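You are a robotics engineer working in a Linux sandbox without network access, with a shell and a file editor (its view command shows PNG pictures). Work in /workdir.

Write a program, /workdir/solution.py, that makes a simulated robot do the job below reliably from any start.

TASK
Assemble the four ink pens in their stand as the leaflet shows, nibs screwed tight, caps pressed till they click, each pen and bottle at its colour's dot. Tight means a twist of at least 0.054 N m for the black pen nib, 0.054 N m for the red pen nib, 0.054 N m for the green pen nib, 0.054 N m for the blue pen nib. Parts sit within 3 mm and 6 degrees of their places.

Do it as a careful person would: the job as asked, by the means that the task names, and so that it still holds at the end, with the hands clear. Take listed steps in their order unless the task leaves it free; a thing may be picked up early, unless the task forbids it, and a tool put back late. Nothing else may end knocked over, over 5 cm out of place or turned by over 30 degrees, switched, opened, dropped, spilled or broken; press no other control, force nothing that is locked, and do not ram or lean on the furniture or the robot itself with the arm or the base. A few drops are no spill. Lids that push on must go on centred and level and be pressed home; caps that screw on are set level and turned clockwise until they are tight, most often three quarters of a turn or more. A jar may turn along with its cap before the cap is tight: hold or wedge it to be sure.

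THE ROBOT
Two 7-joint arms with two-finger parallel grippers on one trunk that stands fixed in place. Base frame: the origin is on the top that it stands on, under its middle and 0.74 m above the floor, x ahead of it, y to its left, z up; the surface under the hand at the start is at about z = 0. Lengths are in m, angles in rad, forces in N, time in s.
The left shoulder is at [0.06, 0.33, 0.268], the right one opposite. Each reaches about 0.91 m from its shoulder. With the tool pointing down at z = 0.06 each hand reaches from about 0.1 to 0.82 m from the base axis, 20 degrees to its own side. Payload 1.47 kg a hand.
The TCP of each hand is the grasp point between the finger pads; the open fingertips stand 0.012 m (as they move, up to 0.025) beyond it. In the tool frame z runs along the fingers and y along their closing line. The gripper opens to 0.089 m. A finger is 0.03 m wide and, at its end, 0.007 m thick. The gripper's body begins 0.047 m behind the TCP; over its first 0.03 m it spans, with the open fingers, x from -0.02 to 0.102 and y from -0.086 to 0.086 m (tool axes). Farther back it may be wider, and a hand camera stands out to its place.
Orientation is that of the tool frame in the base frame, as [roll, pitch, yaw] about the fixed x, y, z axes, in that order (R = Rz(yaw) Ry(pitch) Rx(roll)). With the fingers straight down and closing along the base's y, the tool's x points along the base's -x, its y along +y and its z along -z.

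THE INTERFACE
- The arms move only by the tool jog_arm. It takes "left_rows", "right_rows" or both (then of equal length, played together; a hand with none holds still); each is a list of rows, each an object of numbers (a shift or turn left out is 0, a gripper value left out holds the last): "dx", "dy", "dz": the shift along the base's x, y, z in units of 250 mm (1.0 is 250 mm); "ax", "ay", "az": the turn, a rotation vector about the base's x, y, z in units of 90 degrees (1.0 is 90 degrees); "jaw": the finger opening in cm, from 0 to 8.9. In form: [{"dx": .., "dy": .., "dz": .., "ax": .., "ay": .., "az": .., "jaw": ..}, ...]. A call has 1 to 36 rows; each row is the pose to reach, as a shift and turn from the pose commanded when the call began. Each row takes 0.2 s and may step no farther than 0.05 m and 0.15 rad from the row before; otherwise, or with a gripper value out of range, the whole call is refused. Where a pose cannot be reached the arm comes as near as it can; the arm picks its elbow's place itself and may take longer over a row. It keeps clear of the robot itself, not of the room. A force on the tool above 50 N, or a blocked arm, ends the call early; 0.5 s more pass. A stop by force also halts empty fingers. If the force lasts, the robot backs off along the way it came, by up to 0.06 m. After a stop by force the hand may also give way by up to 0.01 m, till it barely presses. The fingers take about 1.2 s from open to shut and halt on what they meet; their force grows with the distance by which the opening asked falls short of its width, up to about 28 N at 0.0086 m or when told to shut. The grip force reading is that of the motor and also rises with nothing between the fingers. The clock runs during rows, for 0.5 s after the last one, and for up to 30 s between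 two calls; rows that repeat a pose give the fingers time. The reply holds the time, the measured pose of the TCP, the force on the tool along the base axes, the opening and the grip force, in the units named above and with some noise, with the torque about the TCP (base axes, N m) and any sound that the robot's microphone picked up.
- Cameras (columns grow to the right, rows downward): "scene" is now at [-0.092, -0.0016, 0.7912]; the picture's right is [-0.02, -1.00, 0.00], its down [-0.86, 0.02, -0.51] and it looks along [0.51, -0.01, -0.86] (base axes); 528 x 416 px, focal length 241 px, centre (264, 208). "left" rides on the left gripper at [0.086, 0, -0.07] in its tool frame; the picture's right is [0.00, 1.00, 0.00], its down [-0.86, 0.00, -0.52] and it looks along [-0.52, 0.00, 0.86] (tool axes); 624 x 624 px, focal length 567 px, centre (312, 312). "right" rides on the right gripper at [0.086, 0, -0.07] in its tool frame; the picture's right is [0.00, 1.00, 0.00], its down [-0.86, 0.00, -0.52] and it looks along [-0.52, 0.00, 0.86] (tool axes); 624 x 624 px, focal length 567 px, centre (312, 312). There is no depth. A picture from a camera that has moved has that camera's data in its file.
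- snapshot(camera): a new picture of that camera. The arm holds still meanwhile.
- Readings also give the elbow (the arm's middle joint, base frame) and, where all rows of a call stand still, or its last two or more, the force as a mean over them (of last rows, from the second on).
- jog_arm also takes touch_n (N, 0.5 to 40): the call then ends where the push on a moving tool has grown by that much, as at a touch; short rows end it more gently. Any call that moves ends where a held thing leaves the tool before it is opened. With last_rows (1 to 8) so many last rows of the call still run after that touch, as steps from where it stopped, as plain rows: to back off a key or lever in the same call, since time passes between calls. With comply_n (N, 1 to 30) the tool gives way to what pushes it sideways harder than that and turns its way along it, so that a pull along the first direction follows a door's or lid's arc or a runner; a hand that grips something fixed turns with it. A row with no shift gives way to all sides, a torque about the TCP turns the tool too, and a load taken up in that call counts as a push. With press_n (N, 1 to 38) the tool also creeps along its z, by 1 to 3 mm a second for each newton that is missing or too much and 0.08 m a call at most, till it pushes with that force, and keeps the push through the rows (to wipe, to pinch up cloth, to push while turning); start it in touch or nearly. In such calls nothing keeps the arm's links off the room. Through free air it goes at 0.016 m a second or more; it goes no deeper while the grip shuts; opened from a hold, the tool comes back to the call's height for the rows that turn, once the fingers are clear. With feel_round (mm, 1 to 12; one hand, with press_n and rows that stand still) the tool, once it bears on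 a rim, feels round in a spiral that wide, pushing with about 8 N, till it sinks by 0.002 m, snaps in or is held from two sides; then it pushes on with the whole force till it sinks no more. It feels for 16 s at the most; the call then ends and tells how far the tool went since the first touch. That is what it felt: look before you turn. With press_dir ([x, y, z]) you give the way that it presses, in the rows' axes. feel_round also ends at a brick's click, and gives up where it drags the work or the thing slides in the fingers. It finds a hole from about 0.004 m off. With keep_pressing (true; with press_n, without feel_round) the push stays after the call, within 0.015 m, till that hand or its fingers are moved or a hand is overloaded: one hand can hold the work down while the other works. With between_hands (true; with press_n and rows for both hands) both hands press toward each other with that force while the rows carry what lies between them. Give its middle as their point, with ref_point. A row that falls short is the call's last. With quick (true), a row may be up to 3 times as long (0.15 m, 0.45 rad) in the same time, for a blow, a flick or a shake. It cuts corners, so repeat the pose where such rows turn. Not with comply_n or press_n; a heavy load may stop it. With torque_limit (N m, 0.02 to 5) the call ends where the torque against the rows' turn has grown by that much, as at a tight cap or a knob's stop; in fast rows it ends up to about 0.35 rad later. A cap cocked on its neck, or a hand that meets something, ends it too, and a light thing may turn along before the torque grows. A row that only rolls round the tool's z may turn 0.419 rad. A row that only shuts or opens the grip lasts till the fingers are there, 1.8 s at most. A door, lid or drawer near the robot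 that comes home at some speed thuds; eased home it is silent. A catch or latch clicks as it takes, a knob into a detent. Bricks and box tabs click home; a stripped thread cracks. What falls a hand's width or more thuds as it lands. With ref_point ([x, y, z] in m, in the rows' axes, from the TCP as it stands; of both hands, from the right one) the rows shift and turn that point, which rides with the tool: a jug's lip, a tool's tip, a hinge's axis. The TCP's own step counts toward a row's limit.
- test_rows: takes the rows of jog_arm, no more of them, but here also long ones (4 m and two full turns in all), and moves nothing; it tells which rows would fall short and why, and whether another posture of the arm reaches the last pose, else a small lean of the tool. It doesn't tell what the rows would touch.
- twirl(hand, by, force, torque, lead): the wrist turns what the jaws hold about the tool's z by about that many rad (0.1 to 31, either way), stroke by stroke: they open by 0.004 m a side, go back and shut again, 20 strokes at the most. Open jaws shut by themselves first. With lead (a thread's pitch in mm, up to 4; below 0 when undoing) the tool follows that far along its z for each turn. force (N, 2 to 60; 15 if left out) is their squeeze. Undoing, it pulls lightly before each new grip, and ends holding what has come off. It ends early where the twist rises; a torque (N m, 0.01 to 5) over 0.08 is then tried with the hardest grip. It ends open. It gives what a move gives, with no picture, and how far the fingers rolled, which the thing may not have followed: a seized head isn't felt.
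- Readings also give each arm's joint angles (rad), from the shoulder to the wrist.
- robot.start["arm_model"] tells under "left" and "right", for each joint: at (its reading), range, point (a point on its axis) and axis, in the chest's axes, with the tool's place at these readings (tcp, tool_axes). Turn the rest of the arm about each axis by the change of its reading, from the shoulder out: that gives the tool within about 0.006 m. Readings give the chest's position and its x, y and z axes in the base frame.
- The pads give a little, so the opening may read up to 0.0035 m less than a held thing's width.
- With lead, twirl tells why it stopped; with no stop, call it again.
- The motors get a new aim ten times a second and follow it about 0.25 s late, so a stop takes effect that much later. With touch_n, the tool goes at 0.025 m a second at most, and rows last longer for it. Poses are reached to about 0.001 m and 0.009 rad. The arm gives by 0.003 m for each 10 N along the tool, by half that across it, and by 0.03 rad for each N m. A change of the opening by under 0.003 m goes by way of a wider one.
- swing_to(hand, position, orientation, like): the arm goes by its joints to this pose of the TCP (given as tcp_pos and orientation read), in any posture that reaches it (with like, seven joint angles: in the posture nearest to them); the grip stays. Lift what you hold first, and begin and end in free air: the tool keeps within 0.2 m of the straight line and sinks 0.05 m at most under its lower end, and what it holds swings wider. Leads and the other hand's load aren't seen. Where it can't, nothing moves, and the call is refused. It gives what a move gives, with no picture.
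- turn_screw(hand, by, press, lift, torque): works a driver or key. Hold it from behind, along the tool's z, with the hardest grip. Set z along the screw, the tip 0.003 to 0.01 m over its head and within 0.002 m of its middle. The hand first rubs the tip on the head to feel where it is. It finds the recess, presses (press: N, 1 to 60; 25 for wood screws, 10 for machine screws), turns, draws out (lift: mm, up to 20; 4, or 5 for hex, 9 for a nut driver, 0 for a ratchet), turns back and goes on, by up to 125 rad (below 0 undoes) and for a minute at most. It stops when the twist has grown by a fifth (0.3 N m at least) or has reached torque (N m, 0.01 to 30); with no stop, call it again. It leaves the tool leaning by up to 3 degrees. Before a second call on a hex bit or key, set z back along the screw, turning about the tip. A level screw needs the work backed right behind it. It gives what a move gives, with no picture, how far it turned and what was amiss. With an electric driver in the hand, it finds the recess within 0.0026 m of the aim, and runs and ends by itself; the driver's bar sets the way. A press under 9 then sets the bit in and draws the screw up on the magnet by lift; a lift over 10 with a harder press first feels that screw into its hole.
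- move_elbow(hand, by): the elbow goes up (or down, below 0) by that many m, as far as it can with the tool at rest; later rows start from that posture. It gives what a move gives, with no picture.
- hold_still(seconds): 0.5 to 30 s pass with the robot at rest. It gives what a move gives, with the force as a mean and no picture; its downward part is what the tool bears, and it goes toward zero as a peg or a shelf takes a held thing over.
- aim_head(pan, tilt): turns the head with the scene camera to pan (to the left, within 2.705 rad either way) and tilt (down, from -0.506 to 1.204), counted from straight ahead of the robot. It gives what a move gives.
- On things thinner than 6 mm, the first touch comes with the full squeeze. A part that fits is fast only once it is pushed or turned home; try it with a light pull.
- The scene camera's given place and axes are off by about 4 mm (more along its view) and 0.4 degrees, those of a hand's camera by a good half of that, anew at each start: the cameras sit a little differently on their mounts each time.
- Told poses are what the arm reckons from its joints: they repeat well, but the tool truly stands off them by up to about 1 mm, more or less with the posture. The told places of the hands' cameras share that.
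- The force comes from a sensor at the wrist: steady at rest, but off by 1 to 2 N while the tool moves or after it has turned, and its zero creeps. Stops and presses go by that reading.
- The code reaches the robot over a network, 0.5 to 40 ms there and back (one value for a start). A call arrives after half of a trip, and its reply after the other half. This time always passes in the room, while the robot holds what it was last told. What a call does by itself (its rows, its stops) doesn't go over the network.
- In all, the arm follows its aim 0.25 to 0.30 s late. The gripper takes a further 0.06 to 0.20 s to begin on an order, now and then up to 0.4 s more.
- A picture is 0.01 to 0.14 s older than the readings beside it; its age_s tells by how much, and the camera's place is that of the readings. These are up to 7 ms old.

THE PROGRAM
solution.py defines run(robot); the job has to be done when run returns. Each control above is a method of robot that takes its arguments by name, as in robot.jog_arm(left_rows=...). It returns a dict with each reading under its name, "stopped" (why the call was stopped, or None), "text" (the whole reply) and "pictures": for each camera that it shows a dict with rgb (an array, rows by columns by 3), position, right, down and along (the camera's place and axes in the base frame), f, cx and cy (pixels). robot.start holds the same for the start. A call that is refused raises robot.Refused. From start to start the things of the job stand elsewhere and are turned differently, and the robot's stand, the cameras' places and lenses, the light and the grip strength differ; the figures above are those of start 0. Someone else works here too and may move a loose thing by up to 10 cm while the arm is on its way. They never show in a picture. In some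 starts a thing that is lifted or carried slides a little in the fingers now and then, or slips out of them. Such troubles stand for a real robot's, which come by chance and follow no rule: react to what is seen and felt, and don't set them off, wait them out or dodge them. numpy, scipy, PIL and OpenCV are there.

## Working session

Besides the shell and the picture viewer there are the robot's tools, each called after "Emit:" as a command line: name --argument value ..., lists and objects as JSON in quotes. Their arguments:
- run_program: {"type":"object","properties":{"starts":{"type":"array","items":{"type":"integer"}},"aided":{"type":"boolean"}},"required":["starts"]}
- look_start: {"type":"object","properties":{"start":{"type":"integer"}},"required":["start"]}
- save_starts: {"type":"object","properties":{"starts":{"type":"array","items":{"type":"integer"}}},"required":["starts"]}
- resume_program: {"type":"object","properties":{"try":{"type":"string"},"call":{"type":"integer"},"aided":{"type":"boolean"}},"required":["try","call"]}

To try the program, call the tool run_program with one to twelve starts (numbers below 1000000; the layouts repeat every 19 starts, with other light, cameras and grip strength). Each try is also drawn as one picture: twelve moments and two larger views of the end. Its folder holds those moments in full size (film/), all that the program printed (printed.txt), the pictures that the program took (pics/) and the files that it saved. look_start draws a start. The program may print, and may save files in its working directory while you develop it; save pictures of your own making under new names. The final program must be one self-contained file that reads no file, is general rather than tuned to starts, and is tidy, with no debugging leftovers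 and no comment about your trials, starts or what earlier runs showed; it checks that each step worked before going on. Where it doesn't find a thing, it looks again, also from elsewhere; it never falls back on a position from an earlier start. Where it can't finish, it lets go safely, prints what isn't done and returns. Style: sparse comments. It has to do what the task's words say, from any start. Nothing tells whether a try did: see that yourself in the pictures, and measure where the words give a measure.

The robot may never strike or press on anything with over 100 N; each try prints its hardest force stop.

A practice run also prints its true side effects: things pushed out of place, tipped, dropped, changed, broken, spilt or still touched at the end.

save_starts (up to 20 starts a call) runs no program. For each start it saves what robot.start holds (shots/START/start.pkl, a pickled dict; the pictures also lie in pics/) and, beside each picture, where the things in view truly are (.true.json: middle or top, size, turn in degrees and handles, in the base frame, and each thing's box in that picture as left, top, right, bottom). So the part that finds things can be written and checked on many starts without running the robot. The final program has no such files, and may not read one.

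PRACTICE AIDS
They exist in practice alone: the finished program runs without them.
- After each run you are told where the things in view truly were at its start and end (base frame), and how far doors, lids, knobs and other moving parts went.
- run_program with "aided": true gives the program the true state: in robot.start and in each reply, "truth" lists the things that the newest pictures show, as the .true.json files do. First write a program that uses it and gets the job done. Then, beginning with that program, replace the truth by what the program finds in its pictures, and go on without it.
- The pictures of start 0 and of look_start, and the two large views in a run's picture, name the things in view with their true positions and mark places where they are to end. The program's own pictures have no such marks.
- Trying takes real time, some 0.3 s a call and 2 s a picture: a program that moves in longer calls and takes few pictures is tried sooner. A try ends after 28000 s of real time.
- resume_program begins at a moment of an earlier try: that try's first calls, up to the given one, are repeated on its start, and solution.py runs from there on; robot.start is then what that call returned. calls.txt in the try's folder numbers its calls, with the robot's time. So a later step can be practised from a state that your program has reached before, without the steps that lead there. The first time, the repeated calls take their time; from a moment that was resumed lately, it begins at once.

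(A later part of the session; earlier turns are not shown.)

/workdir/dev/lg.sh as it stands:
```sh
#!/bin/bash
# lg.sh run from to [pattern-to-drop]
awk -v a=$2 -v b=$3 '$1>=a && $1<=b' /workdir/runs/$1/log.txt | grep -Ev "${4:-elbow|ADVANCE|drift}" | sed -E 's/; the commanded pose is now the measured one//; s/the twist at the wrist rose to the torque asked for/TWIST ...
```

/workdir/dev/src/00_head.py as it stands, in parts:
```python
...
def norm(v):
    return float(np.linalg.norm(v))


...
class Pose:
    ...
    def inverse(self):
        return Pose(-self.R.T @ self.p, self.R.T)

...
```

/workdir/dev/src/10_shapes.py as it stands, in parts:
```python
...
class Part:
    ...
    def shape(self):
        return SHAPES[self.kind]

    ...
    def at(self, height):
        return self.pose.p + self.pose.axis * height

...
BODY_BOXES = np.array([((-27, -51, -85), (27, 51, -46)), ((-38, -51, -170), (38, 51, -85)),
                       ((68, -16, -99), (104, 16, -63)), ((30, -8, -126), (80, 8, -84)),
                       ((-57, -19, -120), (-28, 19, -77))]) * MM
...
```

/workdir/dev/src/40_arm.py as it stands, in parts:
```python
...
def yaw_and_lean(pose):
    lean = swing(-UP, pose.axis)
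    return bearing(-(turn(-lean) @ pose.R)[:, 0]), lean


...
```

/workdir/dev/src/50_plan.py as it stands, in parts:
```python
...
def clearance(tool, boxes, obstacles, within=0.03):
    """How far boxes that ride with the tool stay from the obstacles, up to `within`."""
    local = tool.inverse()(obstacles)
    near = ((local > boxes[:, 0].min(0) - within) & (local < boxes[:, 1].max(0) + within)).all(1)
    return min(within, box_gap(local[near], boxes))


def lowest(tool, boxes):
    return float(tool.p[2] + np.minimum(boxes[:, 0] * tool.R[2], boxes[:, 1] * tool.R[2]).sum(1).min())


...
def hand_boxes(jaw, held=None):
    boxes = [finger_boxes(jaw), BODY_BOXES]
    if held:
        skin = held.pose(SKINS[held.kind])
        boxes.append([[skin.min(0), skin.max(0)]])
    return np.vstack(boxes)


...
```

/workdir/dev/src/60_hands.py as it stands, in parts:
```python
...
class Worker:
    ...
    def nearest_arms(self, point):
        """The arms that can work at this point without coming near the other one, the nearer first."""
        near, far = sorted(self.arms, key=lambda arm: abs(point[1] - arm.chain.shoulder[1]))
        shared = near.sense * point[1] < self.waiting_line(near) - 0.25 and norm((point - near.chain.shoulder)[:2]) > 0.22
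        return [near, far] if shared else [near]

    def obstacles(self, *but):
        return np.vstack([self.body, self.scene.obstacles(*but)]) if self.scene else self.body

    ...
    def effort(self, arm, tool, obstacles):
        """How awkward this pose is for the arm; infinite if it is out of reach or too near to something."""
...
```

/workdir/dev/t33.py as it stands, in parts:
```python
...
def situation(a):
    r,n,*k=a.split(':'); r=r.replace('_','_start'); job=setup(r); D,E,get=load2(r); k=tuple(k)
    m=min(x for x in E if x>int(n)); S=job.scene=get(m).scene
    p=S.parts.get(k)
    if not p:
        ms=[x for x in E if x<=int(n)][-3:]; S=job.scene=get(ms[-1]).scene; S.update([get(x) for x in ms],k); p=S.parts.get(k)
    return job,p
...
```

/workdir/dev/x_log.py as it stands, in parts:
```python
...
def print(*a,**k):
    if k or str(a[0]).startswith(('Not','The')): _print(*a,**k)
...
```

```bash
cd /workdir/dev; cat src/00_head.py src/50_plan.py
```

```text
"""Assemble four ink pens and stow two bottles in their stand, in the leaflet's order."""
import collections
import contextlib
import itertools
import re
from dataclasses import dataclass, replace

import cv2
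import numpy as np
from scipy.ndimage import gaussian_filter1d, maximum_filter1d
from scipy.spatial import cKDTree
from scipy.spatial.distance import cdist
from scipy.spatial.transform import Rotation

MM = 0.001
PI = np.pi
UP = np.array([0.0, 0.0, 1.0])
DOWN = np.diag([-1.0, 1.0, -1.0])
INKS = ("black", "red", "green", "blue")
FILLINGS = ("sepia", "white")

STAND_TOP = 28 * MM
PEN_HOLES = np.array([78, 26, -26, -78]) * MM
WELLS = np.array([136, -136]) * MM
DOT_ROW = -30 * MM
RACK_TOP = 26 * MM
RACK_FLOOR = 6 * MM
BOARD_TOP = 12 * MM
HOLDER_TOPS = {"rack": RACK_TOP, "board": BOARD_TOP}
HOLDER_HALF = np.array([50, 100]) * MM
HOLDER_GRID = np.array([(x, y, 0) for x in (-26, 26) for y in (-78, -26, 26, 78)]) * MM

WIDE_OPEN = 0.089
PAD_HALF = 15.5 * MM
PAD_MIDDLE = np.array([0.0, 0.0, 0.015])
CAMERA_AT = np.array([0.0857, 0.0, -0.0703])
CAMERA_LEAN = 0.5436
HEAD_POST = np.array([-0.1, 0.0, 0.0])


# ---------------------------------------------------------------- geometry

def unit(v):
    return v / np.maximum(np.linalg.norm(v, axis=-1, keepdims=True), 1e-12)


def norm(v):
    return float(np.linalg.norm(v))


def turn(vector):
    return cv2.Rodrigues(np.asarray(vector, float))[0]


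def turn_vector(matrix):
    return Rotation.from_matrix(matrix).as_rotvec()


def yawed(angle):
    return turn(UP * angle)


def heading(angle):
    return np.array([np.cos(angle), np.sin(angle), 0.0])


def bearing(v):
    return float(np.arctan2(v[1], v[0]))


def wrap(angle, period=2 * PI):
    return (angle + period / 2) % period - period / 2


def swing(a, b):
    """The shortest rotation vector that takes direction a to direction b."""
    axis = np.cross(a, b)
    return unit(axis) * np.arctan2(norm(axis), a @ b)


def circle(radius, z=0.0, count=48):
    angles = np.arange(count) * 2 * PI / count
    return np.stack([radius * np.cos(angles), radius * np.sin(angles), np.full(count, z)], 1)


@dataclass(frozen=True, eq=False)
class Pose:
    p: np.ndarray
    R: np.ndarray

    def __matmul__(self, other):
        return Pose(self.p + self.R @ other.p, self.R @ other.R)

    def __call__(self, points):
        return np.asarray(points, float) @ self.R.T + self.p

    def inverse(self):
        return Pose(-self.R.T @ self.p, self.R.T)

    def shifted(self, by):
        return Pose(self.p + by, self.R)

    def turned(self, vector, about):
        R = turn(vector)
        return Pose(about + R @ (self.p - about), R @ self.R)

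    @property
    def axis(self):
        return self.R[:, 2]

    @property
    def yaw(self):
        return bearing(self.R[:, 0])


def level(x, y, z, yaw=0.0):
    return Pose(np.array([x, y, z], float), yawed(yaw))


# ---------------------------------------------------------------- keeping clear

SAFE_HEIGHT = 0.105
LINK_RADIUS = 0.06
TIP_GAP = 1.5 * MM
JAW_MARGIN = 10 * MM
GRIPS = {"barrel": (56, 64), "cartridge": (59,), "nib": (7, 10.5, 14), "cap": (20, 27), "bottle": (26, 31)}
SLANTS = [(0, 0)] + list(itertools.product((0.25, -0.25, 0.5, -0.5, 0.75, -0.75, 1, -1), (0, 7 * MM, 11 * MM)))
PINCHES = ([(0, aside * MM) for aside in (0, 7, -7, 12, -12, 15, -15)]
           + [(tilt, 0) for tilt in (0.35, -0.35, 0.7, -0.7, 1, -1)])


def block_points(outline, top, spacing=5 * MM):
    (x0, y0, _), (x1, y1, _) = outline.min(0), outline.max(0)
    xs, ys = (np.linspace(a, b, int((b - a) / spacing) + 2) for a, b in ((x0, x1), (y0, y1)))
    return np.array([(x, y, -depth) for x in xs for y in ys
                     for depth in (np.arange(0, top, spacing) if x in (x0, x1) or y in (y0, y1) else [0])])


def skin_points(shape):
    heights = np.linspace(0, shape.length, int(shape.length / (5 * MM)) + 2)
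    return np.vstack([circle(np.interp(z, *shape.profile.T), z, 12) for z in heights])


SKINS = {kind: skin_points(shape) for kind, shape in SHAPES.items()}
SKINS["stand"] = np.vstack([block_points(STAND_OUTLINE, STAND_TOP)]
                           + [block_points(rectangle(-18, 6, y, y + 22) * MM, MM) - UP * 0.02 for y in (-190, 168)])
SKINS["rack"] = block_points(HOLDER_OUTLINE, RACK_TOP)
SKINS["board"] = np.vstack([block_points(HOLDER_OUTLINE, BOARD_TOP)]
                           + [circle(r * MM, z * MM, 8) + peg for peg in HOLDER_GRID for r, z in ((6, 5), (6, 10), (2, 10))])
SKINS["leaflet"] = np.array([(x, y, z) for y in np.linspace(-0.21, 0.21, 29) for share in np.linspace(0, 1, 20)
                             for x, z in ((0.139 * share, 0.265 * share), (0.193 - 0.1 * share, 0.18 * share))])


def box_gap(points, boxes):
    """The least distance from the points to the boxes."""
    if not len(points):
        return np.inf
    beyond = np.maximum(boxes[:, None, 0] - points, points - boxes[:, None, 1])
    return float((np.linalg.norm(np.maximum(beyond, 0), axis=-1) + np.minimum(beyond.max(-1), 0)).min())


def clearance(tool, boxes, obstacles, within=0.03):
    """How far boxes that ride with the tool stay from the obstacles, up to `within`."""
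    local = tool.inverse()(obstacles)
    near = ((local > boxes[:, 0].min(0) - within) & (local < boxes[:, 1].max(0) + within)).all(1)
    return min(within, box_gap(local[near], boxes))


def lowest(tool, boxes):
    return float(tool.p[2] + np.minimum(boxes[:, 0] * tool.R[2], boxes[:, 1] * tool.R[2]).sum(1).min())


def link_balls(chain, joints):
    """Centres of balls that cover the wrist and the forearm."""
    tool, points, _ = chain.forward(joints)
    bend = tool.p - tool.axis * ((tool.p - points[5]) @ tool.axis)
    corners = [points[6], bend, points[5], points[3]]
    return np.vstack([np.linspace(a, b, n) for a, b, n in zip(corners, corners[1:], (3, 3, 8))])


def link_clearance(chain, joints, obstacles):
    balls = link_balls(chain, joints)
    near = obstacles[obstacles[:, 2] > balls[:, 2].min() - LINK_RADIUS - 0.04]
    return cdist(balls, near).min(initial=balls[:, 2].min()) - LINK_RADIUS


def strain(chain, joints):
    """A cost for postures near the joints' limits."""
    return float((ramp(chain.room(joints), np.array([0.5, 0.4, 0.5, 0.25, 0.5, 0.4, 1.0]), -0.1) ** 2).sum())


def hand_boxes(jaw, held=None):
    boxes = [finger_boxes(jaw), BODY_BOXES]
    if held:
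        skin = held.pose(SKINS[held.kind])
        boxes.append([[skin.min(0), skin.max(0)]])
    return np.vstack(boxes)


def outposts(chain, joints):
    """Centres of balls that cover what stands out farthest from the arm: also its elbow and its camera."""
    tool, points, axes = chain.forward(joints)
    return np.vstack([link_balls(chain, joints), points[3] + np.outer([-0.09, 0.09], axes[3]),
                      tool([[0, 0, -0.02], [0.05, 0, -0.08]])])


def arm_skin(chain, joints):
    """Points round an arm that the other arm keeps away from."""
    tool, points, _ = chain.forward(joints)
    ball = LINK_RADIUS * unit(np.array([v for v in itertools.product((-1.0, 0, 1), repeat=3) if any(v)]))
    corners = np.vstack([box_corners(box) for box in hand_boxes(WIDE_OPEN)])
    upper_arm = np.linspace(chain.shoulder - 0.03 * UP, points[3], 12)
    return np.vstack([(link_balls(chain, joints)[:, None] + ball).reshape(-1, 3),
                      (upper_arm[:, None] + circle(0.115, 0, 24)).reshape(-1, 3),
                      (tool(corners)[:, None] + 0.3 * ball[::2]).reshape(-1, 3)])


def route(arm, goal, obstacles, wall_gap, jaw):
    """Poses and joint angles along a swing above all loose things, from over the hand to over the goal."""
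    def clear(pose, joints):
        return (lowest(pose, boxes) > SAFE_HEIGHT - 8 * MM and clearance(pose, boxes, obstacles) > margin
                and link_clearance(chain, joints, obstacles) > margin - 0.01 and wall_gap(chain, joints) > margin)

    chain, boxes = arm.chain, hand_boxes(jaw, arm.held)
    for margin, height in itertools.product((0.015, 0.005), np.arange(SAFE_HEIGHT, 0.4, 0.015)):
        first, last = (pose.shifted(UP * max(0, height - lowest(pose, boxes))) for pose in (arm.aim, goal))
        begin, end = chain.solve(first, arm.joints), chain.posture(last)
        if end is None:
            continue
        if begin is None:
            first, begin = arm.aim, arm.joints
        count = int(max(norm(last.p - first.p) / 0.02, norm(end - begin) / 0.1)) + 2
        angles = np.linspace(begin, end, count)
        way = list(zip([first] + [chain.forward(joints)[0] for joints in angles[1:-1]] + [last], angles))
        if all(clear(*stop) for stop in way[:0:-1]):
            return way
    raise OutOfReach(f"the {arm.side} arm has no clear way")


def standing_grasps(part):
    """A tilted hand, held back a little, gets at places close to the arm's own base."""
    def grasp(yaw):
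        tool = tool_pose(part.at(height * MM + fingertip(part.shape.width)), yaw)
        tool = tool.turned(tool.R[:, 1] * tilt, part.at((height + 8) * MM))
        return tool.shifted(-back * unit(tool.axis * [1, 1, 0]))

    yaws = part.pose.yaw + np.radians(np.arange(0, 360, 60 if part.kind == "barrel" else 15))
    for (tilt, back), (rank, height) in itertools.product(SLANTS, enumerate(GRIPS[part.kind])):
        yield 0.4 * rank + 3 * abs(tilt) + 100 * back, [grasp(yaw) for yaw in yaws]


def pinch(point, yaw, tilt, aside, depth, width):
    """The tool with the lowest part of its pads round this point and reaching this far below it."""
    tool = tool_pose(np.zeros(3), yaw, np.cross(UP, heading(yaw)) * tilt)
    return tool.shifted(point - depth * UP - tool([aside - np.sign(tilt) * PAD_HALF, 0, fingertip(width)]))


def lying_grasps(part, floor):
    """The hand leans over the part's top end, so that it need not turn quite level to hold the part upright."""
    way, slope = bearing(part.pose.axis), np.arcsin(part.pose.axis[2])
    grips = enumerate(GRIPS[part.kind])
    for (rank, height), camera, lean in itertools.product(grips, (1, -1), np.radians([10, 20, 30, 40, 50, 60])):
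        point, angle = part.at(height * MM), lean + slope
        depth = min(point[2] - floor(point)[0] - TIP_GAP, 10 * MM)
        if 0.15 < angle < 1.2 and depth > MM:
            tool = tool_pose(np.zeros(3), way + PI * (camera < 0), np.cross(UP, heading(way)) * lean)
            crossing = camera * (min(depth / np.sin(lean), 2 * PAD_HALF - 6 * MM) - PAD_HALF)
            tool = tool.shifted(point - tool([crossing, 0, fingertip(part.shape.width)]))
            yield 0.2 * rank + 2 * abs(angle - 0.5), [tool]


def seating_grasps(part, floor):
    """Ways to hold the part for its seat: each with its cost and the tool poses that take it up that way."""
    return standing_grasps(part) if part.upright else lying_grasps(part, floor)


def side_pinches(part, floor):
    """Grasps that are good enough to move the part elsewhere, however it lies."""
    stout = part.shape.profile[part.shape.profile[:, 1] > 0.95 * part.shape.radius, 0]
    step = 180 if abs(part.pose.axis[2]) < 0.95 else 15
    yaws = bearing(part.pose.axis) + np.radians(np.arange(0, 360, step))
    for height, (tilt, aside) in itertools.product(np.linspace(stout[0] + 4 * MM, stout[-1] - 4 * MM, 7), PINCHES):
        point = part.at(height)
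        depth = min(point[2] - floor(point)[0] - TIP_GAP, 9 * MM)
        for shallow, depth in enumerate((depth, 2.5 * MM) if depth > 5 * MM else [depth]):
            if part.top - point[2] < 0.045 and depth > 1.5 * MM:
                cost = 20 * abs(height - stout.mean()) + 2 * abs(tilt) + 40 * abs(aside) + 0.6 * shallow
                yield cost, [pinch(point, yaw, tilt, aside, depth, part.shape.width) for yaw in yaws]


def end_pinches(part, floor):
    """Grasps by both ends, for a part that lies along a wall."""
    length = part.shape.length
    lower = min(part.at(0)[2], part.at(length)[2])
    depth = part.middle[2] - max(floor(part.middle, 0)[0] + TIP_GAP, lower - 9 * MM)
    if abs(part.pose.axis[2]) < 0.4 and depth > 1.5 * MM:
        for (tilt, aside), skew in itertools.product(PINCHES, np.array([0, 3, -3, 6, -6]) * MM):
            yaws = bearing(part.pose.axis) + 2 * skew / length + np.array([PI, -PI]) / 2
            if not (tilt and skew):
                yield (2 * abs(tilt) + 40 * abs(aside) + 60 * abs(skew),
                       [pinch(part.middle, yaw, tilt, aside - np.sign(aside) * abs(skew), depth, length) for yaw in yaws])


def gripped(part, tool, opening=0.0):
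    """The part in the tool's frame once the fingers have centred it; the opening tells flats from corners."""
    held = part.placed(tool.inverse() @ part.pose)
    pose = held.pose
    if held.endwise:
        return part.placed(pose.turned(swing(pose.axis, unit(pose.axis * [0, 1, 0])), held.middle).shifted(held.middle * [0, -1, 0]))
    waist = pose.p + pose.axis * ((PAD_MIDDLE - pose.p) @ pose.axis)
    pose = pose.turned(swing(pose.axis, unit(pose.axis * [1, 0, 1])), waist).shifted(waist * [0, -1, 0])
    across = turn(pose.axis * PI / 6 * (opening > part.shape.width + 1.5 * MM))[:, 1]
    return part.placed(Pose(pose.p, np.column_stack([np.cross(across, pose.axis), across, pose.axis])))
```

```bash
cd /workdir/dev; cat t33.py; echo ------; cat t34.py; echo -----; cat sit.py; echo ----; cat lib.py; W=150 ./lg.sh 026_start19 325 345; ls ../runs/026_start19*
```

```text
# replans situations run:n:kind:colour
from t24 import *
import lib
def note(*a):
    if 'plans' in a[0]: print('   ',a[1],[ '%.2f %s lean %.2f'%(x[0],x[1],x[3]) for x in a[2:-1]],a[-1])
lib.note=note
def situation(a):
    r,n,*k=a.split(':'); r=r.replace('_','_start'); job=setup(r); D,E,get=load2(r); k=tuple(k)
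    m=min(x for x in E if x>int(n)); S=job.scene=get(m).scene
    p=S.parts.get(k)
    if not p:
        ms=[x for x in E if x<=int(n)][-3:]; S=job.scene=get(ms[-1]).scene; S.update([get(x) for x in ms],k); p=S.parts.get(k)
    return job,p
if __name__=='__main__':
  for a in sys.argv[1:]:
    job,p=situation(a); print(a,p and p.middle*1000,p and p.pose.axis); t=time.time()
    job.pick=lambda part,*plan: print('    pick',part.key); job.boldness=0.01
    try: p and job.fetch(p)
    except Trouble as e: print('    ',e)
    print('    %.1fs'%(time.time()-t))
------
from t33 import *
for a in sys.argv[1:]:
    job,p=situation(a); S=job.scene; arm=job.nearest_arms(p.middle)[0]; ob=job.scene.obstacles(p.key)
    print(a,{n:(np.round(q.inverse()(np.array([p.at(0),p.at(p.shape.length)]))[:,:2]*1000)).tolist() for n,q in S.fixtures.items()})
    for st,w in ((side_pinches,p.shape.width),(end_pinches,p.shape.length)):
        b=hand_boxes(w+.005); o=[]
        for c,t in st(p,S.floor): o.append((min(clearance(t,b,job.body)*1000-16,clearance(t,b,ob)*1000-1.4),c,norm(yaw_and_lean(t)[1]),lowest(t,BODY_BOXES)*1000,lowest(t,b)*1000,clearance(t,b,job.body)*1000,clearance(t,b,ob)*1000,job.effort(arm,t,ob)))
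        print(st.__name__,len(o)); print(np.array(sorted(o)[-4:]))
-----
# sit.py run:n:kind:colour ... : crop of the last picture before call n that shows the part best
from lib import *
from t17 import name
ims=[]
for a in sys.argv[1:]:
    run,n,kind,col=a.split(':'); D,E,get=load2(run.replace('_','_start')); best=None
    for m in [m for m in sorted(E) if m<=int(n)][-7:]:
        p=get(m); t=[t for t in p.truth if t['name']==name((kind,col))]
        if t:
            c=np.array(t[0]['centre']); d=norm(p.project(c)-p.centre)/300+norm(c-p.pose.p)*2-unit(p.pose.p-c)[2]
            if best is None or d<best[0]: best=(d,p,c,t[0])
    if not best: print('none',a); continue
    _,p,c,t=best; u=p.project(c); k=150/(p.scale(c)*0.085)
    im=cv2.warpAffine(255*(p.image/255)**.8,np.array([[-k,0,150+k*u[0]],[0,-k,150+k*u[1]]]),(300,300),flags=cv2.INTER_CUBIC)
    ims.append(label(im,f"{run}:{p.n} {kind} t{t['tilt']}\n{np.round(c*1000)}"))
mosaic('a',ims,4)
----
import glob,pickle,json,types,sys,time
def note(*a): pass
for _f in sorted(glob.glob('/workdir/dev/src/[0-9]*.py')): exec(compile(open(_f).read(),_f,'exec'))
np.set_printoptions(precision=2,suppress=True,linewidth=200)
def save(n,im): cv2.imwrite(f'/workdir/pics/{n}.png',np.ascontiguousarray(np.clip(im,0,255).astype(np.uint8)[:,:,::-1]))
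def overlay(pic,items,size=400,pad=20,gamma=0.7,centre=None):
    px=[pic.project(p(s.edges(pic,p)[0])) for s,p in items]
    a=np.vstack(px if centre is None else px[:centre]);c=(a.min(0)+a.max(0))/2;h=min(np.ptp(a,axis=0).max()/2+pad,330);k=size/2/h
    M=np.array([[-k,0,size/2+k*c[0]],[0,-k,size/2+k*c[1]]])
    im=cv2.warpAffine((255*(pic.image/255)**gamma*(0.75+0.25*pic.clear[...,None])).astype(np.uint8),M,(size,size),flags=cv2.INTER_CUBIC)
    for q in np.vstack(px):
        u=M@[*q,1]
        if abs(u).max()<5000: cv2.circle(im,tuple(np.round(u*16).astype(int)),10,(255,255,0),-1,cv2.LINE_AA,4)
    return im
def label(im,t):
    im=np.ascontiguousarray(np.clip(im,0,255).astype(np.uint8))
    for i,l in enumerate(t.split('\n')): cv2.putText(im,l,(2,12+13*i),0,0.42,(0,255,255),1)
    return im
def mosaic(n,ims,cols):
    H=max(i.shape[0] for i in ims);W=max(i.shape[1] for i in ims)
    ims=[np.pad(i,((0,H-i.shape[0]),(0,W-i.shape[1]),(0,0))) for i in ims]
    while len(ims)%cols: ims.append(ims[0]*0)
    save(n,np.vstack([np.hstack(ims[i:i+cols]) for i in range(0,len(ims),cols)]))
def load(run):
    D=pickle.load(open(run+'/data.pkl','rb'));P=[]
    for e in D['pics']:
        if e['side']=='scene': p=Picture(e['data'])
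        else:
            c=D[e['side']]
            p=Picture(e['data'],types.SimpleNamespace(side=e['side'],mount=Pose(c['mp'],c['mR']),offset=c['offset'],white=c['white'],calibrated=True,opening=e['opening'],told=Pose(e['p'],e['R']),held=None))
        p.tag,p.side,p.truth=e['tag'],e['side'],e.get('truth');P.append(p)
    return P,D['truth'],Pose(*D['stand'])
RUNS=sorted(glob.glob('/workdir/runs/00[78]_*'),key=lambda r:int(r.split('start')[1]))
def keyof(name):
    w=name.split()
    if w[-1]=='bottle': return ('bottle','sepia' if w[0]=='sepia' else 'white')
    return (w[-1],w[0]) if w[-1] in SHAPES else None
def true_parts(T):
    out={}
    for n,t in (T.items() if isinstance(T,dict) else [(t['name'],t) for t in T]):
        k=keyof(n)
        if k and t['tilt']<5: out[k]=Part(*k,level(*t['centre'][:2],t['foot_top_z'][0],np.radians(t['yaw']+90)))
    return out
PAL={'red':(255,0,0),'green':(0,220,0),'blue':(0,0,255),'black':(0,0,0),'wood':(230,190,60),'sepia':(200,0,200),'white':(255,255,255)}
def paints(p):
    o=np.full(p.image.shape,128.,np.float32)
    for k,c in PAL.items(): m=p.paint(k)[...,None]; o=o*(1-m)+m*np.array(c,np.float32)
    return o*p.clear[...,None]+(1-p.clear[...,None])*np.array([60,90,90],np.float32)
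def small(im,n=330): return cv2.resize(np.ascontiguousarray(im[::-1,::-1]),(n,n),interpolation=cv2.INTER_AREA)
def full_truth(r,T):
    for f in glob.glob('/workdir/shots/%d/pics/*.true.json'%(int(r.split('start')[1])%19)):
        j=json.load(open(f))
        for t in (j if isinstance(j,list) else j['things']): T.setdefault(t['name'],t)
    return T
def compare(found,T,quiet=False):
    TK={keyof(n):t for n,t in T.items() if keyof(n)};o=[]
    for k,(sc,su,p) in found.items():
        t=TK.get(k);e=norm(p.middle-t['centre'])*1000 if t else -1
        tl=np.degrees(np.arccos(np.clip(p.pose.axis[2],-1,1)))
        bad=t is None or e>4 or abs(tl-t['tilt'])>8
        if bad or not quiet: o.append(f"{'**' if bad else ''}{k[1][:3]}-{k[0][:3]} {sc:.2f}/{su:.2f} e{e:.0f}"+(f" t{tl:.0f}/{t and t['tilt']}" if tl>5 or (t and t['tilt']>5) else ''))
    return '; '.join(o)
def load2(run):
    run=glob.glob(f'/workdir/runs/{run}')[0] if not run.startswith('/') else run
    D=pickle.load(open(run+'/data.pkl','rb'));E={e['n']:e for e in D['pics']}
    D['b']={}
    for side in ('left','right'):
        es=[e for e in E.values() if e['side']==side]
        b=D['b'][side]=np.mean([e['data']['position']-e['p']-e['R']@CAMERA_AT for e in es],0)*(int(run.split('/')[-1][:3])<=16) if es else 0
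        for e in es: e['p']=e['p']+b
    def get(n):
        e=E[n];c=D[e['side']];d=dict(e['data']);d['rgb']=cv2.imdecode(d['rgb'],1)
        p=Picture(d,types.SimpleNamespace(side=e['side'],mount=Pose(c['mp'],c['mR']),offset=c['offset'],white=c['white'],calibrated=True,opening=e['opening'],told=Pose(e['p'],e['R']),held=None))
        p.n=n;p.truth=e['truth'];p.T=p.tool.shifted(c['offset']);p.held=e['held'] and Part(*e['held'][0],Pose(*e['held'][1]))
        if e['scene']:
            s=e['scene'];S=p.scene=Scene(None);S.fixtures={k:Pose(*v) for k,v in s['fix'].items()};S.parts={k:Part(*k,Pose(*v)) for k,v in s['parts'].items()};S.seated=s['seated'];S.places=s['places']
        return p
    return D,E,get
 327 739.6 seated? black-nib@[305.7 97.2 106.8] t0 [ 0.79 0.38 -1.39] [ 23.71 10.08 999.67] 0.63 0.83 2
 327 739.6 seated? red-nib@[305.6 45.2 106.8] t0 [ 0.65 0.16 -0.59] [ 10.39 7.06 999.92] 0.63 0.85 2
 327 739.6 seated? green-nib@[305.5 -6.8 106.8] t0 [ 0.48 -0.11 -0.52] [ 5.98 0.76 999.98] 0.56 0.89 2
 327 739.6 seated? blue-nib@[305.4 -58.8 106.8] t0 [ 0.39 -0.21 -0.5 ] [ 9.84 -6.71 999.93] 0.61 0.92 2
 335 749.1 spotted green-cap@[ 343.7 -398.7 24. ] t0 (0.93 2.29) 0.89
 335 749.1 spotted red-cap@[ 413.4 -350.4 23.9] t0 (0.87 1.05) 0.82
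 335 749.1 spotted black-cap@[ 290.4 -315.5 9.3] t90 (0.56 2.56) 0.74
 335 749.1 FETCH black-cap@[ 290.4 -315.5 9.3] t90 true [0.56 1.45 0.72] 90 82.00 172.22
 335 749.1 TROUBLE (cap black) there is no room to get at it
 335 749.1 plans seating_grasps (0.13 right 1.04 0.00) 0.03
 339 754.6 confirm red-cap@[ 413.4 -350.4 23.9] t0 [-0.35 -0.45 0.01] 0.83 0.81 0.95
 342 760.8 shut 19.60 [ 0.01 -0.02 44.21] [ 0. -0.1 0. ]
calls.txt
data.pkl
film
film.png
log.txt
pics
printed.txt
solution.py
```

```bash
cd /workdir/dev; python3 sit.py 026_19:335:cap:black 026_19:425:cap:black 026_19:429:cap:black; cat > t34.py <<'E'
from t33 import *
for a in sys.argv[1:]:
    job,p=situation(a); S=job.scene; arm=job.nearest_arms(p.middle)[0]; ob=job.obstacles(p.key)
    print(a,{n:(np.round(q.inverse()(np.array([p.at(0),p.at(p.shape.length)]))[:,:2]*1000)).tolist() for n,q in S.fixtures.items()})
    for st,w in ((seating_grasps,p.shape.width),(side_pinches,p.shape.width),(end_pinches,p.shape.length)):
        b=hand_boxes(w+.005); o=[]
        for c,ts in st(p,S.floor):
          for t in ts: o.append((min(clearance(t,b,job.body)*1000-16,clearance(t,b,ob)*1000-1.4),c,norm(yaw_and_lean(t)[1]),lowest(t,BODY_BOXES)*1000,lowest(t,b)*1000,clearance(t,b,job.body)*1000,clearance(t,b,ob)*1000,job.effort(arm,t,ob)))
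        print(st.__name__,len(o)); print(np.array(sorted(o)[-4:]))
E
python3 t34.py 026_19:335:cap:black 026_19:425:cap:black;  W=170 ./lg.sh 026_start19 420 440; tail -40 ../runs/026_start19/printed.txt | cut -c1-200
```

```text
026_19:335:cap:black {'stand': [[9.0, -338.0], [-38.0, -331.0]], 'leaflet': [[-101.0, -479.0], [-149.0, -480.0]], 'board': [[-45.0, 52.0], [-45.0, 100.0]], 'rack': [[-594.0, -194.0], [-601.0, -146.0]]}
seating_grasps 0
[]
side_pinches 0
[]
end_pinches 0
[]
026_19:425:cap:black {'stand': [[9.0, -338.0], [-38.0, -331.0]], 'leaflet': [[-101.0, -479.0], [-149.0, -480.0]], 'board': [[-45.0, 52.0], [-45.0, 100.0]], 'rack': [[-594.0, -194.0], [-601.0, -146.0]]}
seating_grasps 0
[]
side_pinches 0
[]
end_pinches 0
[]
 425 869.3 seated? black-nib@[305.7 97.2 106.8] t0 [ 0.27 -0.05 -0.54] [ 20.16 7.36 999.77] 0.65 0.84 2
 425 869.3 seated? red-cap@[305.6 45.2 110. ] t0 [ 0.16 -0.03 0.18] [-15.77 2.34 999.87] 0.93 0.89 2
 425 869.3 seated? green-cap@[305.5 -6.8 110. ] t0 [-0.38 0.02 0.66] [-19.82 1.68 999.8 ] 0.92 0.85 2
 425 869.3 seated? blue-cap@[305.4 -58.8 110. ] t0 [-0.2 0.03 0.65] [-15.04 6.52 999.87] 0.93 0.88 2
 425 869.3 FETCH black-cap@[ 290.4 -315.5 9.3] t90 true [0.56 1.45 0.72] 90 82.00 172.22
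 425 869.3 TROUBLE (cap black) there is no room to get at it
 429 872.0 seated? black-nib@[305.7 97.2 106.8] t0 [ 0.8 0.45 -1.18] [ 29.37 16.78 999.43] 0.63 0.87 2
 429 872.0 seated? red-cap@[305.6 45.2 110. ] t0 [ 0.79 0.31 -0.51] [ -1.12 6.18 999.98] 0.93 0.88 2
 429 872.0 seated? green-cap@[305.5 -6.8 110. ] t0 [ 0.26 0.16 -0.09] [ -6.01 0.7 999.98] 0.92 0.82 2
 429 872.0 seated? blue-cap@[305.4 -58.8 110. ] t0 [ 0.49 -0.05 -0.14] [ -3.3 2.25 999.99] 0.92 0.89 2
 429 872.0 FETCH black-cap@[ 290.4 -315.5 9.3] t90 true [0.56 1.45 0.72] 90 82.00 172.22
 429 872.0 TROUBLE (cap black) there is no room to get at it
 433 874.8 seated? black-nib@[305.7 97.2 106.8] t0 [ 0.54 0.35 -1.1 ] [ 17.3 11.15 999.79] 0.63 0.82 2
 433 874.8 seated? red-cap@[305.6 45.2 110. ] t0 [ 0.7 0.24 -0.38] [ 3.61 9.3 999.95] 0.93 0.89 2
 433 874.8 seated? green-cap@[305.5 -6.8 110. ] t0 [0.13 0.15 0.02] [ -5.67 0.57 999.98] 0.93 0.84 2
 433 874.8 seated? blue-cap@[305.4 -58.8 110. ] t0 [0.25 0. 0.02] [ -3.39 1.7 999.99] 0.92 0.90 2
 435 878.5 END done 15 real 885.88 cpu 28.98
Not done: black cap, sepia bottle, white bottle
```

View /workdir/pics/a.png

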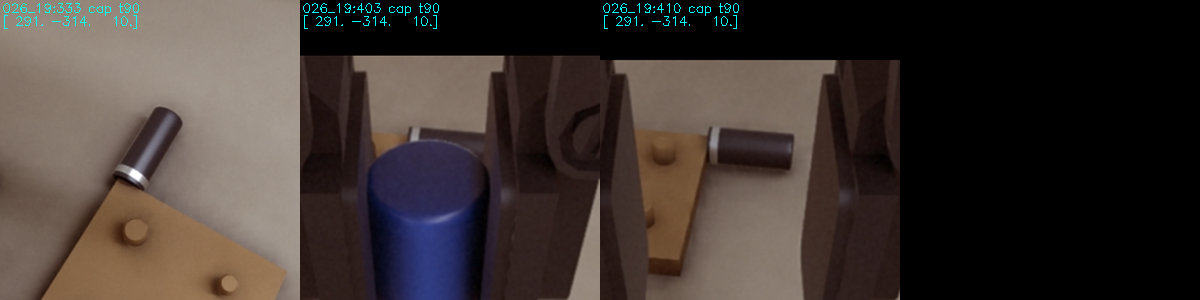

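```bash
cd /workdir/dev; cat src/30_find.py src/55_scene.py; grep -n "board" ../runs/026_start19/log.txt | cut -c1-200 | head -20
```

```text
# ---------------------------------------------------------------- finding things

CELL = 2 * MM
TABLE_CELLS = np.stack(np.meshgrid(np.arange(-0.05, 0.8, CELL), np.arange(-0.8, 0.8, CELL), [0.0],
                                   indexing="ij"), -1)[:, :, 0]


def top_view(pictures, values, z):
    """The pictures' values as they lie on the plane at height z, and where any picture shows it."""
    total, count = 0, 0
    for picture, value in zip(pictures, values):
        pixels = picture.project(TABLE_CELLS + z * UP)
        shown = sample(picture.clear, pixels) > 0.99
        total, count = total + sample(value, pixels) * shown, count + shown
    return (total / np.maximum(count, 1)).astype(np.float32), count > 0


def best_match(view, shown, layers, yaws, z):
    """Where a pattern of (polygon, weight) layers correlates best with a top view."""
    left, top, width, height = cv2.boundingRect(shown.astype(np.uint8))
    view = (view * shown)[top:top + height, left:left + width]
    half = int(max(np.linalg.norm(polygon, axis=1).max() for polygon, _ in layers) / CELL) + 2
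    best = (0.0, None)
    for yaw in yaws if view.size else ():
        pattern = np.zeros((2 * half + 1, 2 * half + 1), np.float32)
        for polygon, weight in layers:
            fill(pattern, (polygon @ yawed(yaw).T)[:, 1::-1] / CELL + half, weight)
        scores = cv2.filter2D(view, -1, pattern / pattern[pattern > 0].sum(), borderType=cv2.BORDER_CONSTANT)
        _, score, _, (column, row) = cv2.minMaxLoc(scores)
        if score > best[0]:
            best = (score, level(*TABLE_CELLS[top + row, left + column, :2], z, yaw))
    return best


def nudged(pose, x):
    """The pose shifted by x[:3] and turned by x[3] about the vertical."""
    return pose.turned(UP * x[3], pose.p).shifted(x[:3])


def find_stand(picture):
    pale = np.log(picture.image.min(-1) + 10)
    view, shown = top_view([picture], [pale], STAND_TOP)
    view = np.clip(view - np.median(pale[picture.clear > 0]), -0.25, 0.45) - 0.1
    layers = ([(rectangle(-52, 40, -178, 178) * MM, -1.5), (STAND_OUTLINE, 1)]
              + [(spot, -2) for spot in STAND_HOLES + STAND_DOTS])
    _, guess = best_match(view, shown, layers, np.radians(np.arange(-180, 180, 3)), STAND_TOP)
    if guess is None:
        return None
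    x, support = fit_edges(STAND, [picture], lambda x, _: nudged(guess, x), [0.004, 0.004, 0.004, 0.03], (10, 4, 3))
    return nudged(guess, x) if support > 0.7 and picture.shows(guess(STAND.points)).mean() > 0.5 else None


def calibrate(pictures, stand):
    """The error of a hand camera's mount and the stand's pose, from views of the stand."""
    def mount(x):
        return Pose(x[4:7], turn(x[7:10]))

    def place(x, picture):
        return picture.pose @ (picture.told @ mount(x)).inverse() @ nudged(stand, x)

    spread = [0.004, 0.004, 0.001, 0.01] + [0.002] * 3 + [0.004] * 3
    x, support = fit_edges(STAND, pictures, place, spread, (24, 12, 5, 3), noise=5)
    return mount(x), nudged(stand, x), support


def white_balance(pictures, stand):
    spots = stand([[x, y, 0] for x in (-0.03, -0.01, 0.015) for y in (-0.104, -0.052, 0, 0.052, 0.104)])
    colours = np.vstack([sample(p.image, p.project(spots))[p.shows(spots)] for p in pictures])
    return np.median(colours / colours.mean(1, keepdims=True), 0)


def read_dots(pictures, stand):
    """Where along the stand each colour's pen or bottle belongs."""
    def share(paint, y):
        spots = stand(circle(4 * MM, 0, 8) + [DOT_ROW, y, 0])
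        return np.mean(np.concatenate([[0]] + [p.tint(paint, p.project(spots))[p.shows(spots)] for p in pictures]))

    places = {}
    for colours, ys in ((INKS, PEN_HOLES), (FILLINGS, WELLS)):
        shares = {pair: share(*pair) for pair in itertools.product(colours, ys)}
        order = max(itertools.permutations(ys), key=lambda order: sum(shares[pair] for pair in zip(colours, order)))
        places.update(zip(colours, order))
    return places


# ---------------------------------------------------------------- the scene

WORK_AREA = np.array([0.4, 0.6])
ALL_PARTS = (list(itertools.product(("barrel", "cartridge", "nib", "cap"), INKS))
             + [("bottle", filling) for filling in FILLINGS])
RESTING_TILTS = {"barrel": [90], "cartridge": [90], "nib": [90, 108], "cap": [90], "bottle": [90]}


class Scene:
    """Where things were last seen."""

    def __init__(self, stand):
        self.fixtures = {"stand": stand}
        self.places = {}
        self.parts = {}
        self.lost = {}
        self.seated = set()

    @property
    def stand(self):
        return self.fixtures["stand"]

    @property
    def pens(self):
        return [self.parts[key] for key in self.seated]

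    def put(self, part):
        self.lost.pop(part.key, None)
        self.parts[part.key] = part

    def lose(self, key):
        """The part has to be seen again; until then the hands keep clear of its last place."""
        if key in self.parts:
            self.lost[key] = self.parts.pop(key)

    def place_leaflet(self, pictures):
        leaflet = find_leaflet(pictures)
        if leaflet:
            self.fixtures["leaflet"] = leaflet

    def blocks(self):
        return [(self.fixtures[name], outline) for name, outline in OUTLINES.items() if name in self.fixtures]

    def floor(self, points, margin=3 * MM):
        """The height of the surface under each point."""
        points = np.atleast_2d(points)
        heights = np.zeros(len(points))
        for pose, outline in self.blocks():
            local = pose.inverse()(points)
            heights[((local > outline.min(0) - margin) & (local < outline.max(0) + margin))[:, :2].all(1)] = pose.p[2]
        return heights

    def on_table(self, points, margin=0.0):
        return (np.abs(self.stand.inverse()(points)[:, :2]) < WORK_AREA + margin).all(1)

    def sunk(self, part):
        """How deep a standing part is in a hole."""
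        depth = self.floor(part.pose.p)[0] - part.pose.p[2]
        return min(depth, 22 * MM) if part.upright and depth > 5 * MM else 0.0

    def others(self, key):
        return [part for part in self.parts.values() if part.key != key]

    def obstacles(self, *but):
        return np.vstack([pose(SKINS[name]) for name, pose in self.fixtures.items()]
                         + [part.pose(SKINS[part.kind]) for key, part in (self.parts | self.lost).items() if key not in but])

    def evidence(self, pictures, parts):
        evidence = Evidence(pictures)
        if "leaflet" in self.fixtures:
            evidence.cover(self.fixtures["leaflet"](LEAFLET_PRINT))
        for y in np.r_[PEN_HOLES, WELLS]:
            for spot in STAND_MARKS:
                evidence.cover(self.stand(spot + [0, y, 0]))
        for pose, outline in self.blocks():
            evidence.cover_shade(pose(outline) * [1, 1, 0])
        for part in parts:
            evidence.account_for(part)
        return evidence

    def likeness(self, part, evidence):
        score, views = evidence.likeness(telltales(*part.key, self.sunk(part)), part.pose.p[None], part.pose.axis[None])
        return float(score[0]), float(views[0])

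    def fit(self, part, pictures, slack=2 * MM, free=False):
        """The part fitted to the pictures' edges, and the share of its edges that was found."""
        def place(x, _=None):
            return part.pose.turned(x[3:], part.middle).shifted(x[:3])

        lift, lean = (slack, 0.1) if free else (0.4 * MM, 0.004)
        spin = 0.1 if part.kind == "barrel" or not part.upright else 1e-3
        reach = int(np.clip(2.5 * slack * max(picture.scale(part.middle) for picture in pictures), 5, 24))
        sunk = self.sunk(part)
        x, support = fit_edges(part.shape, pictures, place, [slack, slack, lift, lean, lean, spin], (reach, 4, 3),
                               self.others(part.key), part.pose.p[2] + sunk + MM if sunk else -1)
        return part.placed(place(x)), support

    def guesses(self, kind, height, blobs, leaning):
        """Ways in which a part could make these blobs: rows of its point at this height, its bearing and its tilt.

        Each set of rows comes with their spread and with how deep the part is then in a hole.
        """
        def rows(tilt, z):
            spots = np.array([picture.on_plane(centre, z) for picture, centre in blobs]).reshape(-1, 3)
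            ways = np.arange(18) * PI / 9 if tilt else [0]
            return np.array([(*spot, way, tilt) for spot in spots[self.on_table(spots)] for way in ways]).reshape(-1, 5)

        for tilt, floor in itertools.product(np.radians([0] + RESTING_TILTS[kind]), (0, BOARD_TOP, RACK_TOP, STAND_TOP)):
            resting = rows(tilt, floor + ((SHAPES[kind].profile - [height, 0]) @ [-np.cos(tilt), np.sin(tilt)]).max())
            yield resting[np.abs(self.floor(resting[:, :3]) - floor) < MM], [3 * MM, 3 * MM, 0, 0.12, 0], 0.0
        if "rack" in self.fixtures and kind in ("barrel", "cartridge"):
            rack, sunk = self.fixtures["rack"], RACK_TOP - RACK_FLOOR
            holes = rack(HOLDER_GRID + UP * (height - sunk))
            yield np.array([(*hole, rack.yaw, 0) for hole in holes]), [MM, MM, 0, 0, 0], sunk
        if leaning:
            grid = itertools.product(np.radians(np.arange(20, 170, 20)), np.arange(0.012, 0.1, 0.012))
            yield np.vstack([rows(tilt, z) for tilt, z in grid]), [4 * MM, 4 * MM, 4 * MM, 0.15, 0.15], 0.0

    def candidates(self, evidence, colour, kinds, leaning):
        """Parts that would explain the blobs of this paint, the likeliest first, and whether their tilt is free."""
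        def merit(rows):
            axes = directions(rows[:, 3], rows[:, 4])
            return evidence.likeness(telltales(kind, colour, sunk), rows[:, :3] - height * axes, axes)[0]

        blobs, ranked = list(evidence.blobs(colour)), []
        for kind in sorted(set(kinds)):
            height = telltales(kind, colour)[0][0][[0, -1], 0].mean()
            for rows, spread, sunk in self.guesses(kind, height, blobs, kind == leaning):
                merits = np.concatenate([[]] + [merit(rows[i:i + 4000]) for i in range(0, len(rows), 4000)])
                rows = rows[np.argsort(-merits)[:np.sum(merits > 0.22)]]
                while len(rows):
                    near, free = np.linalg.norm(rows[:, :2] - rows[0, :2], axis=1) < 0.02, spread[4] > 0
                    row, score = climb(merit, rows[near][:200], np.array(spread), *((6, 100) if free else (3, 30)))
                    ranked.append((score, Part(kind, colour, resting_pose(row[:3], height, *row[3:])), free))
                    rows = rows[~near]
        ranked.sort(key=lambda entry: -entry[0])
        return [(part, free) for score, part, free in ranked if score > 0.3
                and not any(s > score + 0.2 and norm(rival.middle - part.middle) < 0.02 for s, rival, _ in ranked)][:30]

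    def settle(self, part, pictures, free):
        """Fits the part as resting on its surface, or as leaning on something if that fits clearly better."""
        fits = [(part, 0.0) if free else self.fit(part, pictures)]
        doubtful = free or 0.35 < fits[0][1] < 0.8 and not self.sunk(part)
        if doubtful and sum(picture.shows(part.middle)[0] for picture in pictures) > 1:
            leaning, support = self.fit(fits[0][0], pictures, 4 * MM, free=True)
            fits.append((leaning, support - 0.1))
        part, support = max(fits, key=lambda fit: fit[1])
        return part, support - 0.1 * (part.pose.axis[2] < -0.95)

    def spot_parts(self, pictures, known=(), wanted=(None, None)):
        """The parts that the pictures show besides the known ones. The wanted one may lean any way."""
        def rating(fit):
            score, views = self.likeness(fit[0], evidence)
            return (score + fit[1] + 0.2 * min(views, 2)) * (score > 0.3 and fit[1] > 0.5 and views > 0.4)

        evidence = self.evidence(pictures, known)
        taken, found = {part.key for part in known}, []
        for colour in ("green", "blue", "red", "black"):
            for _ in range(3):
                keys = [key for key in ALL_PARTS
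                        if key not in taken and colour == ("black" if key[0] == "bottle" else key[1])]
                candidates = self.candidates(evidence, colour, [kind for kind, _ in keys], wanted in keys and wanted[0])
                candidates += [(part, False) for key, part in self.lost.items() if key in keys and not part.upright]
                fits = [self.settle(option, pictures, free) for part, free in candidates
                        for option in lookalikes(part, pictures) if option.key in keys]
                count = len(found)
                while fits and rating(best := max(fits, key=rating)):
                    note("  spotted", best[0], self.likeness(best[0], evidence), best[1])
                    found.append(best[0])
                    taken.add(best[0].key)
                    evidence.account_for(best[0])
                    fits = [fit for fit in fits if fit[0].key not in taken]
                if len(found) == count:
                    break
        return found

    def in_full_view(self, part, picture):
        skin = part.pose(SKINS[part.kind])
        return np.mean(picture.shows(skin) & ~hidden(picture.pose.p, skin, self.others(part.key))) > 0.9

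    def confirm(self, part, pictures, slack=2 * MM):
        """The part refitted, if the pictures show it where it is thought to be."""
        fitted, support = self.fit(part, pictures, slack)
        score, views = self.likeness(fitted, Evidence(pictures))
        note("  confirm", part, (fitted.middle - part.middle) * 1000, score, views, support)
        return fitted if score > 0.2 and support > 0.4 and score + support > 0.85 else None

    def confirm_seated(self, part, pictures, highest=0.0):
        """The part refitted, if the pictures show it in this seat, or perched over it up to that height."""
        def place(x, _=None):
            return start.turned([x[3], x[4], 0], start.p).shifted(x[:3])

        fits, lean = [], 0.04 if len(pictures) > 1 else 0.006
        for rise in np.arange(0, max(highest - part.pose.p[2], MM), 4 * MM):
            start = part.pose.shifted(UP * rise)
            x, support = fit_edges(part.shape, pictures, place, [0.7 * MM, 0.7 * MM, 1.5 * MM, lean, lean], (10, 4, 3),
                                   self.others(part.key), STAND_TOP + MM)
            fits.append((support - 0.1 * (rise > 0), part.placed(place(x))))
        support, fitted = max(fits, key=lambda fit: fit[0])
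        score = self.likeness(fitted, Evidence(pictures))[0]
        note("  seated?", part, (fitted.middle - part.middle) * 1000, fitted.pose.axis * 1000, score, support, len(pictures))
        alike = self.shows_pale_end(fitted, pictures) if part.kind == "cartridge" else score > 0.2
        return fitted if support > 0.6 and alike else None

    def shows_pale_end(self, cartridge, pictures):
        """Whether the cartridge's end is evenly bright, where an empty barrel would show its dark bore."""
        verdicts, others = [], [part for part in self.parts.values() if part.colour != cartridge.colour]
        for picture in pictures:
            front = unit((picture.pose.p - cartridge.middle) * [1, 1, 0]) * cartridge.shape.radius
            spots = np.linspace(cartridge.at(66 * MM), cartridge.at(74 * MM), 17) + front
            if (picture.shows(spots) & ~hidden(picture.pose.p, spots, others)).all():
                paleness = sample(picture.image, picture.project(spots)).min(1)
                verdicts.append(paleness.min() > 0.45 * paleness.max())
        return any(verdicts) and all(verdicts)

    def update(self, pictures, wanted=(None, None)):
        if not pictures:
            return
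        floors = {key: self.floor(part.middle)[0] for key, part in self.parts.items() if key not in self.seated}
        for name, pose in find_holders(pictures).items():
            shift = norm(self.fixtures.get(name, pose).p - pose.p)
            if shift < 0.2:
                self.fixtures[name] = pose
            for key, floor in floors.items():
                if 0.01 < shift < 0.2 and abs(floor - pose.p[2]) < 1.5 * MM:
                    self.lose(key)
        for key in floors.keys() & self.parts.keys():
            if self.likeness(self.parts[key], Evidence(pictures))[1] > 0.8:
                self.lose(key)
        for part in self.spot_parts(pictures, list(self.parts.values()), wanted):
            self.put(part)
```

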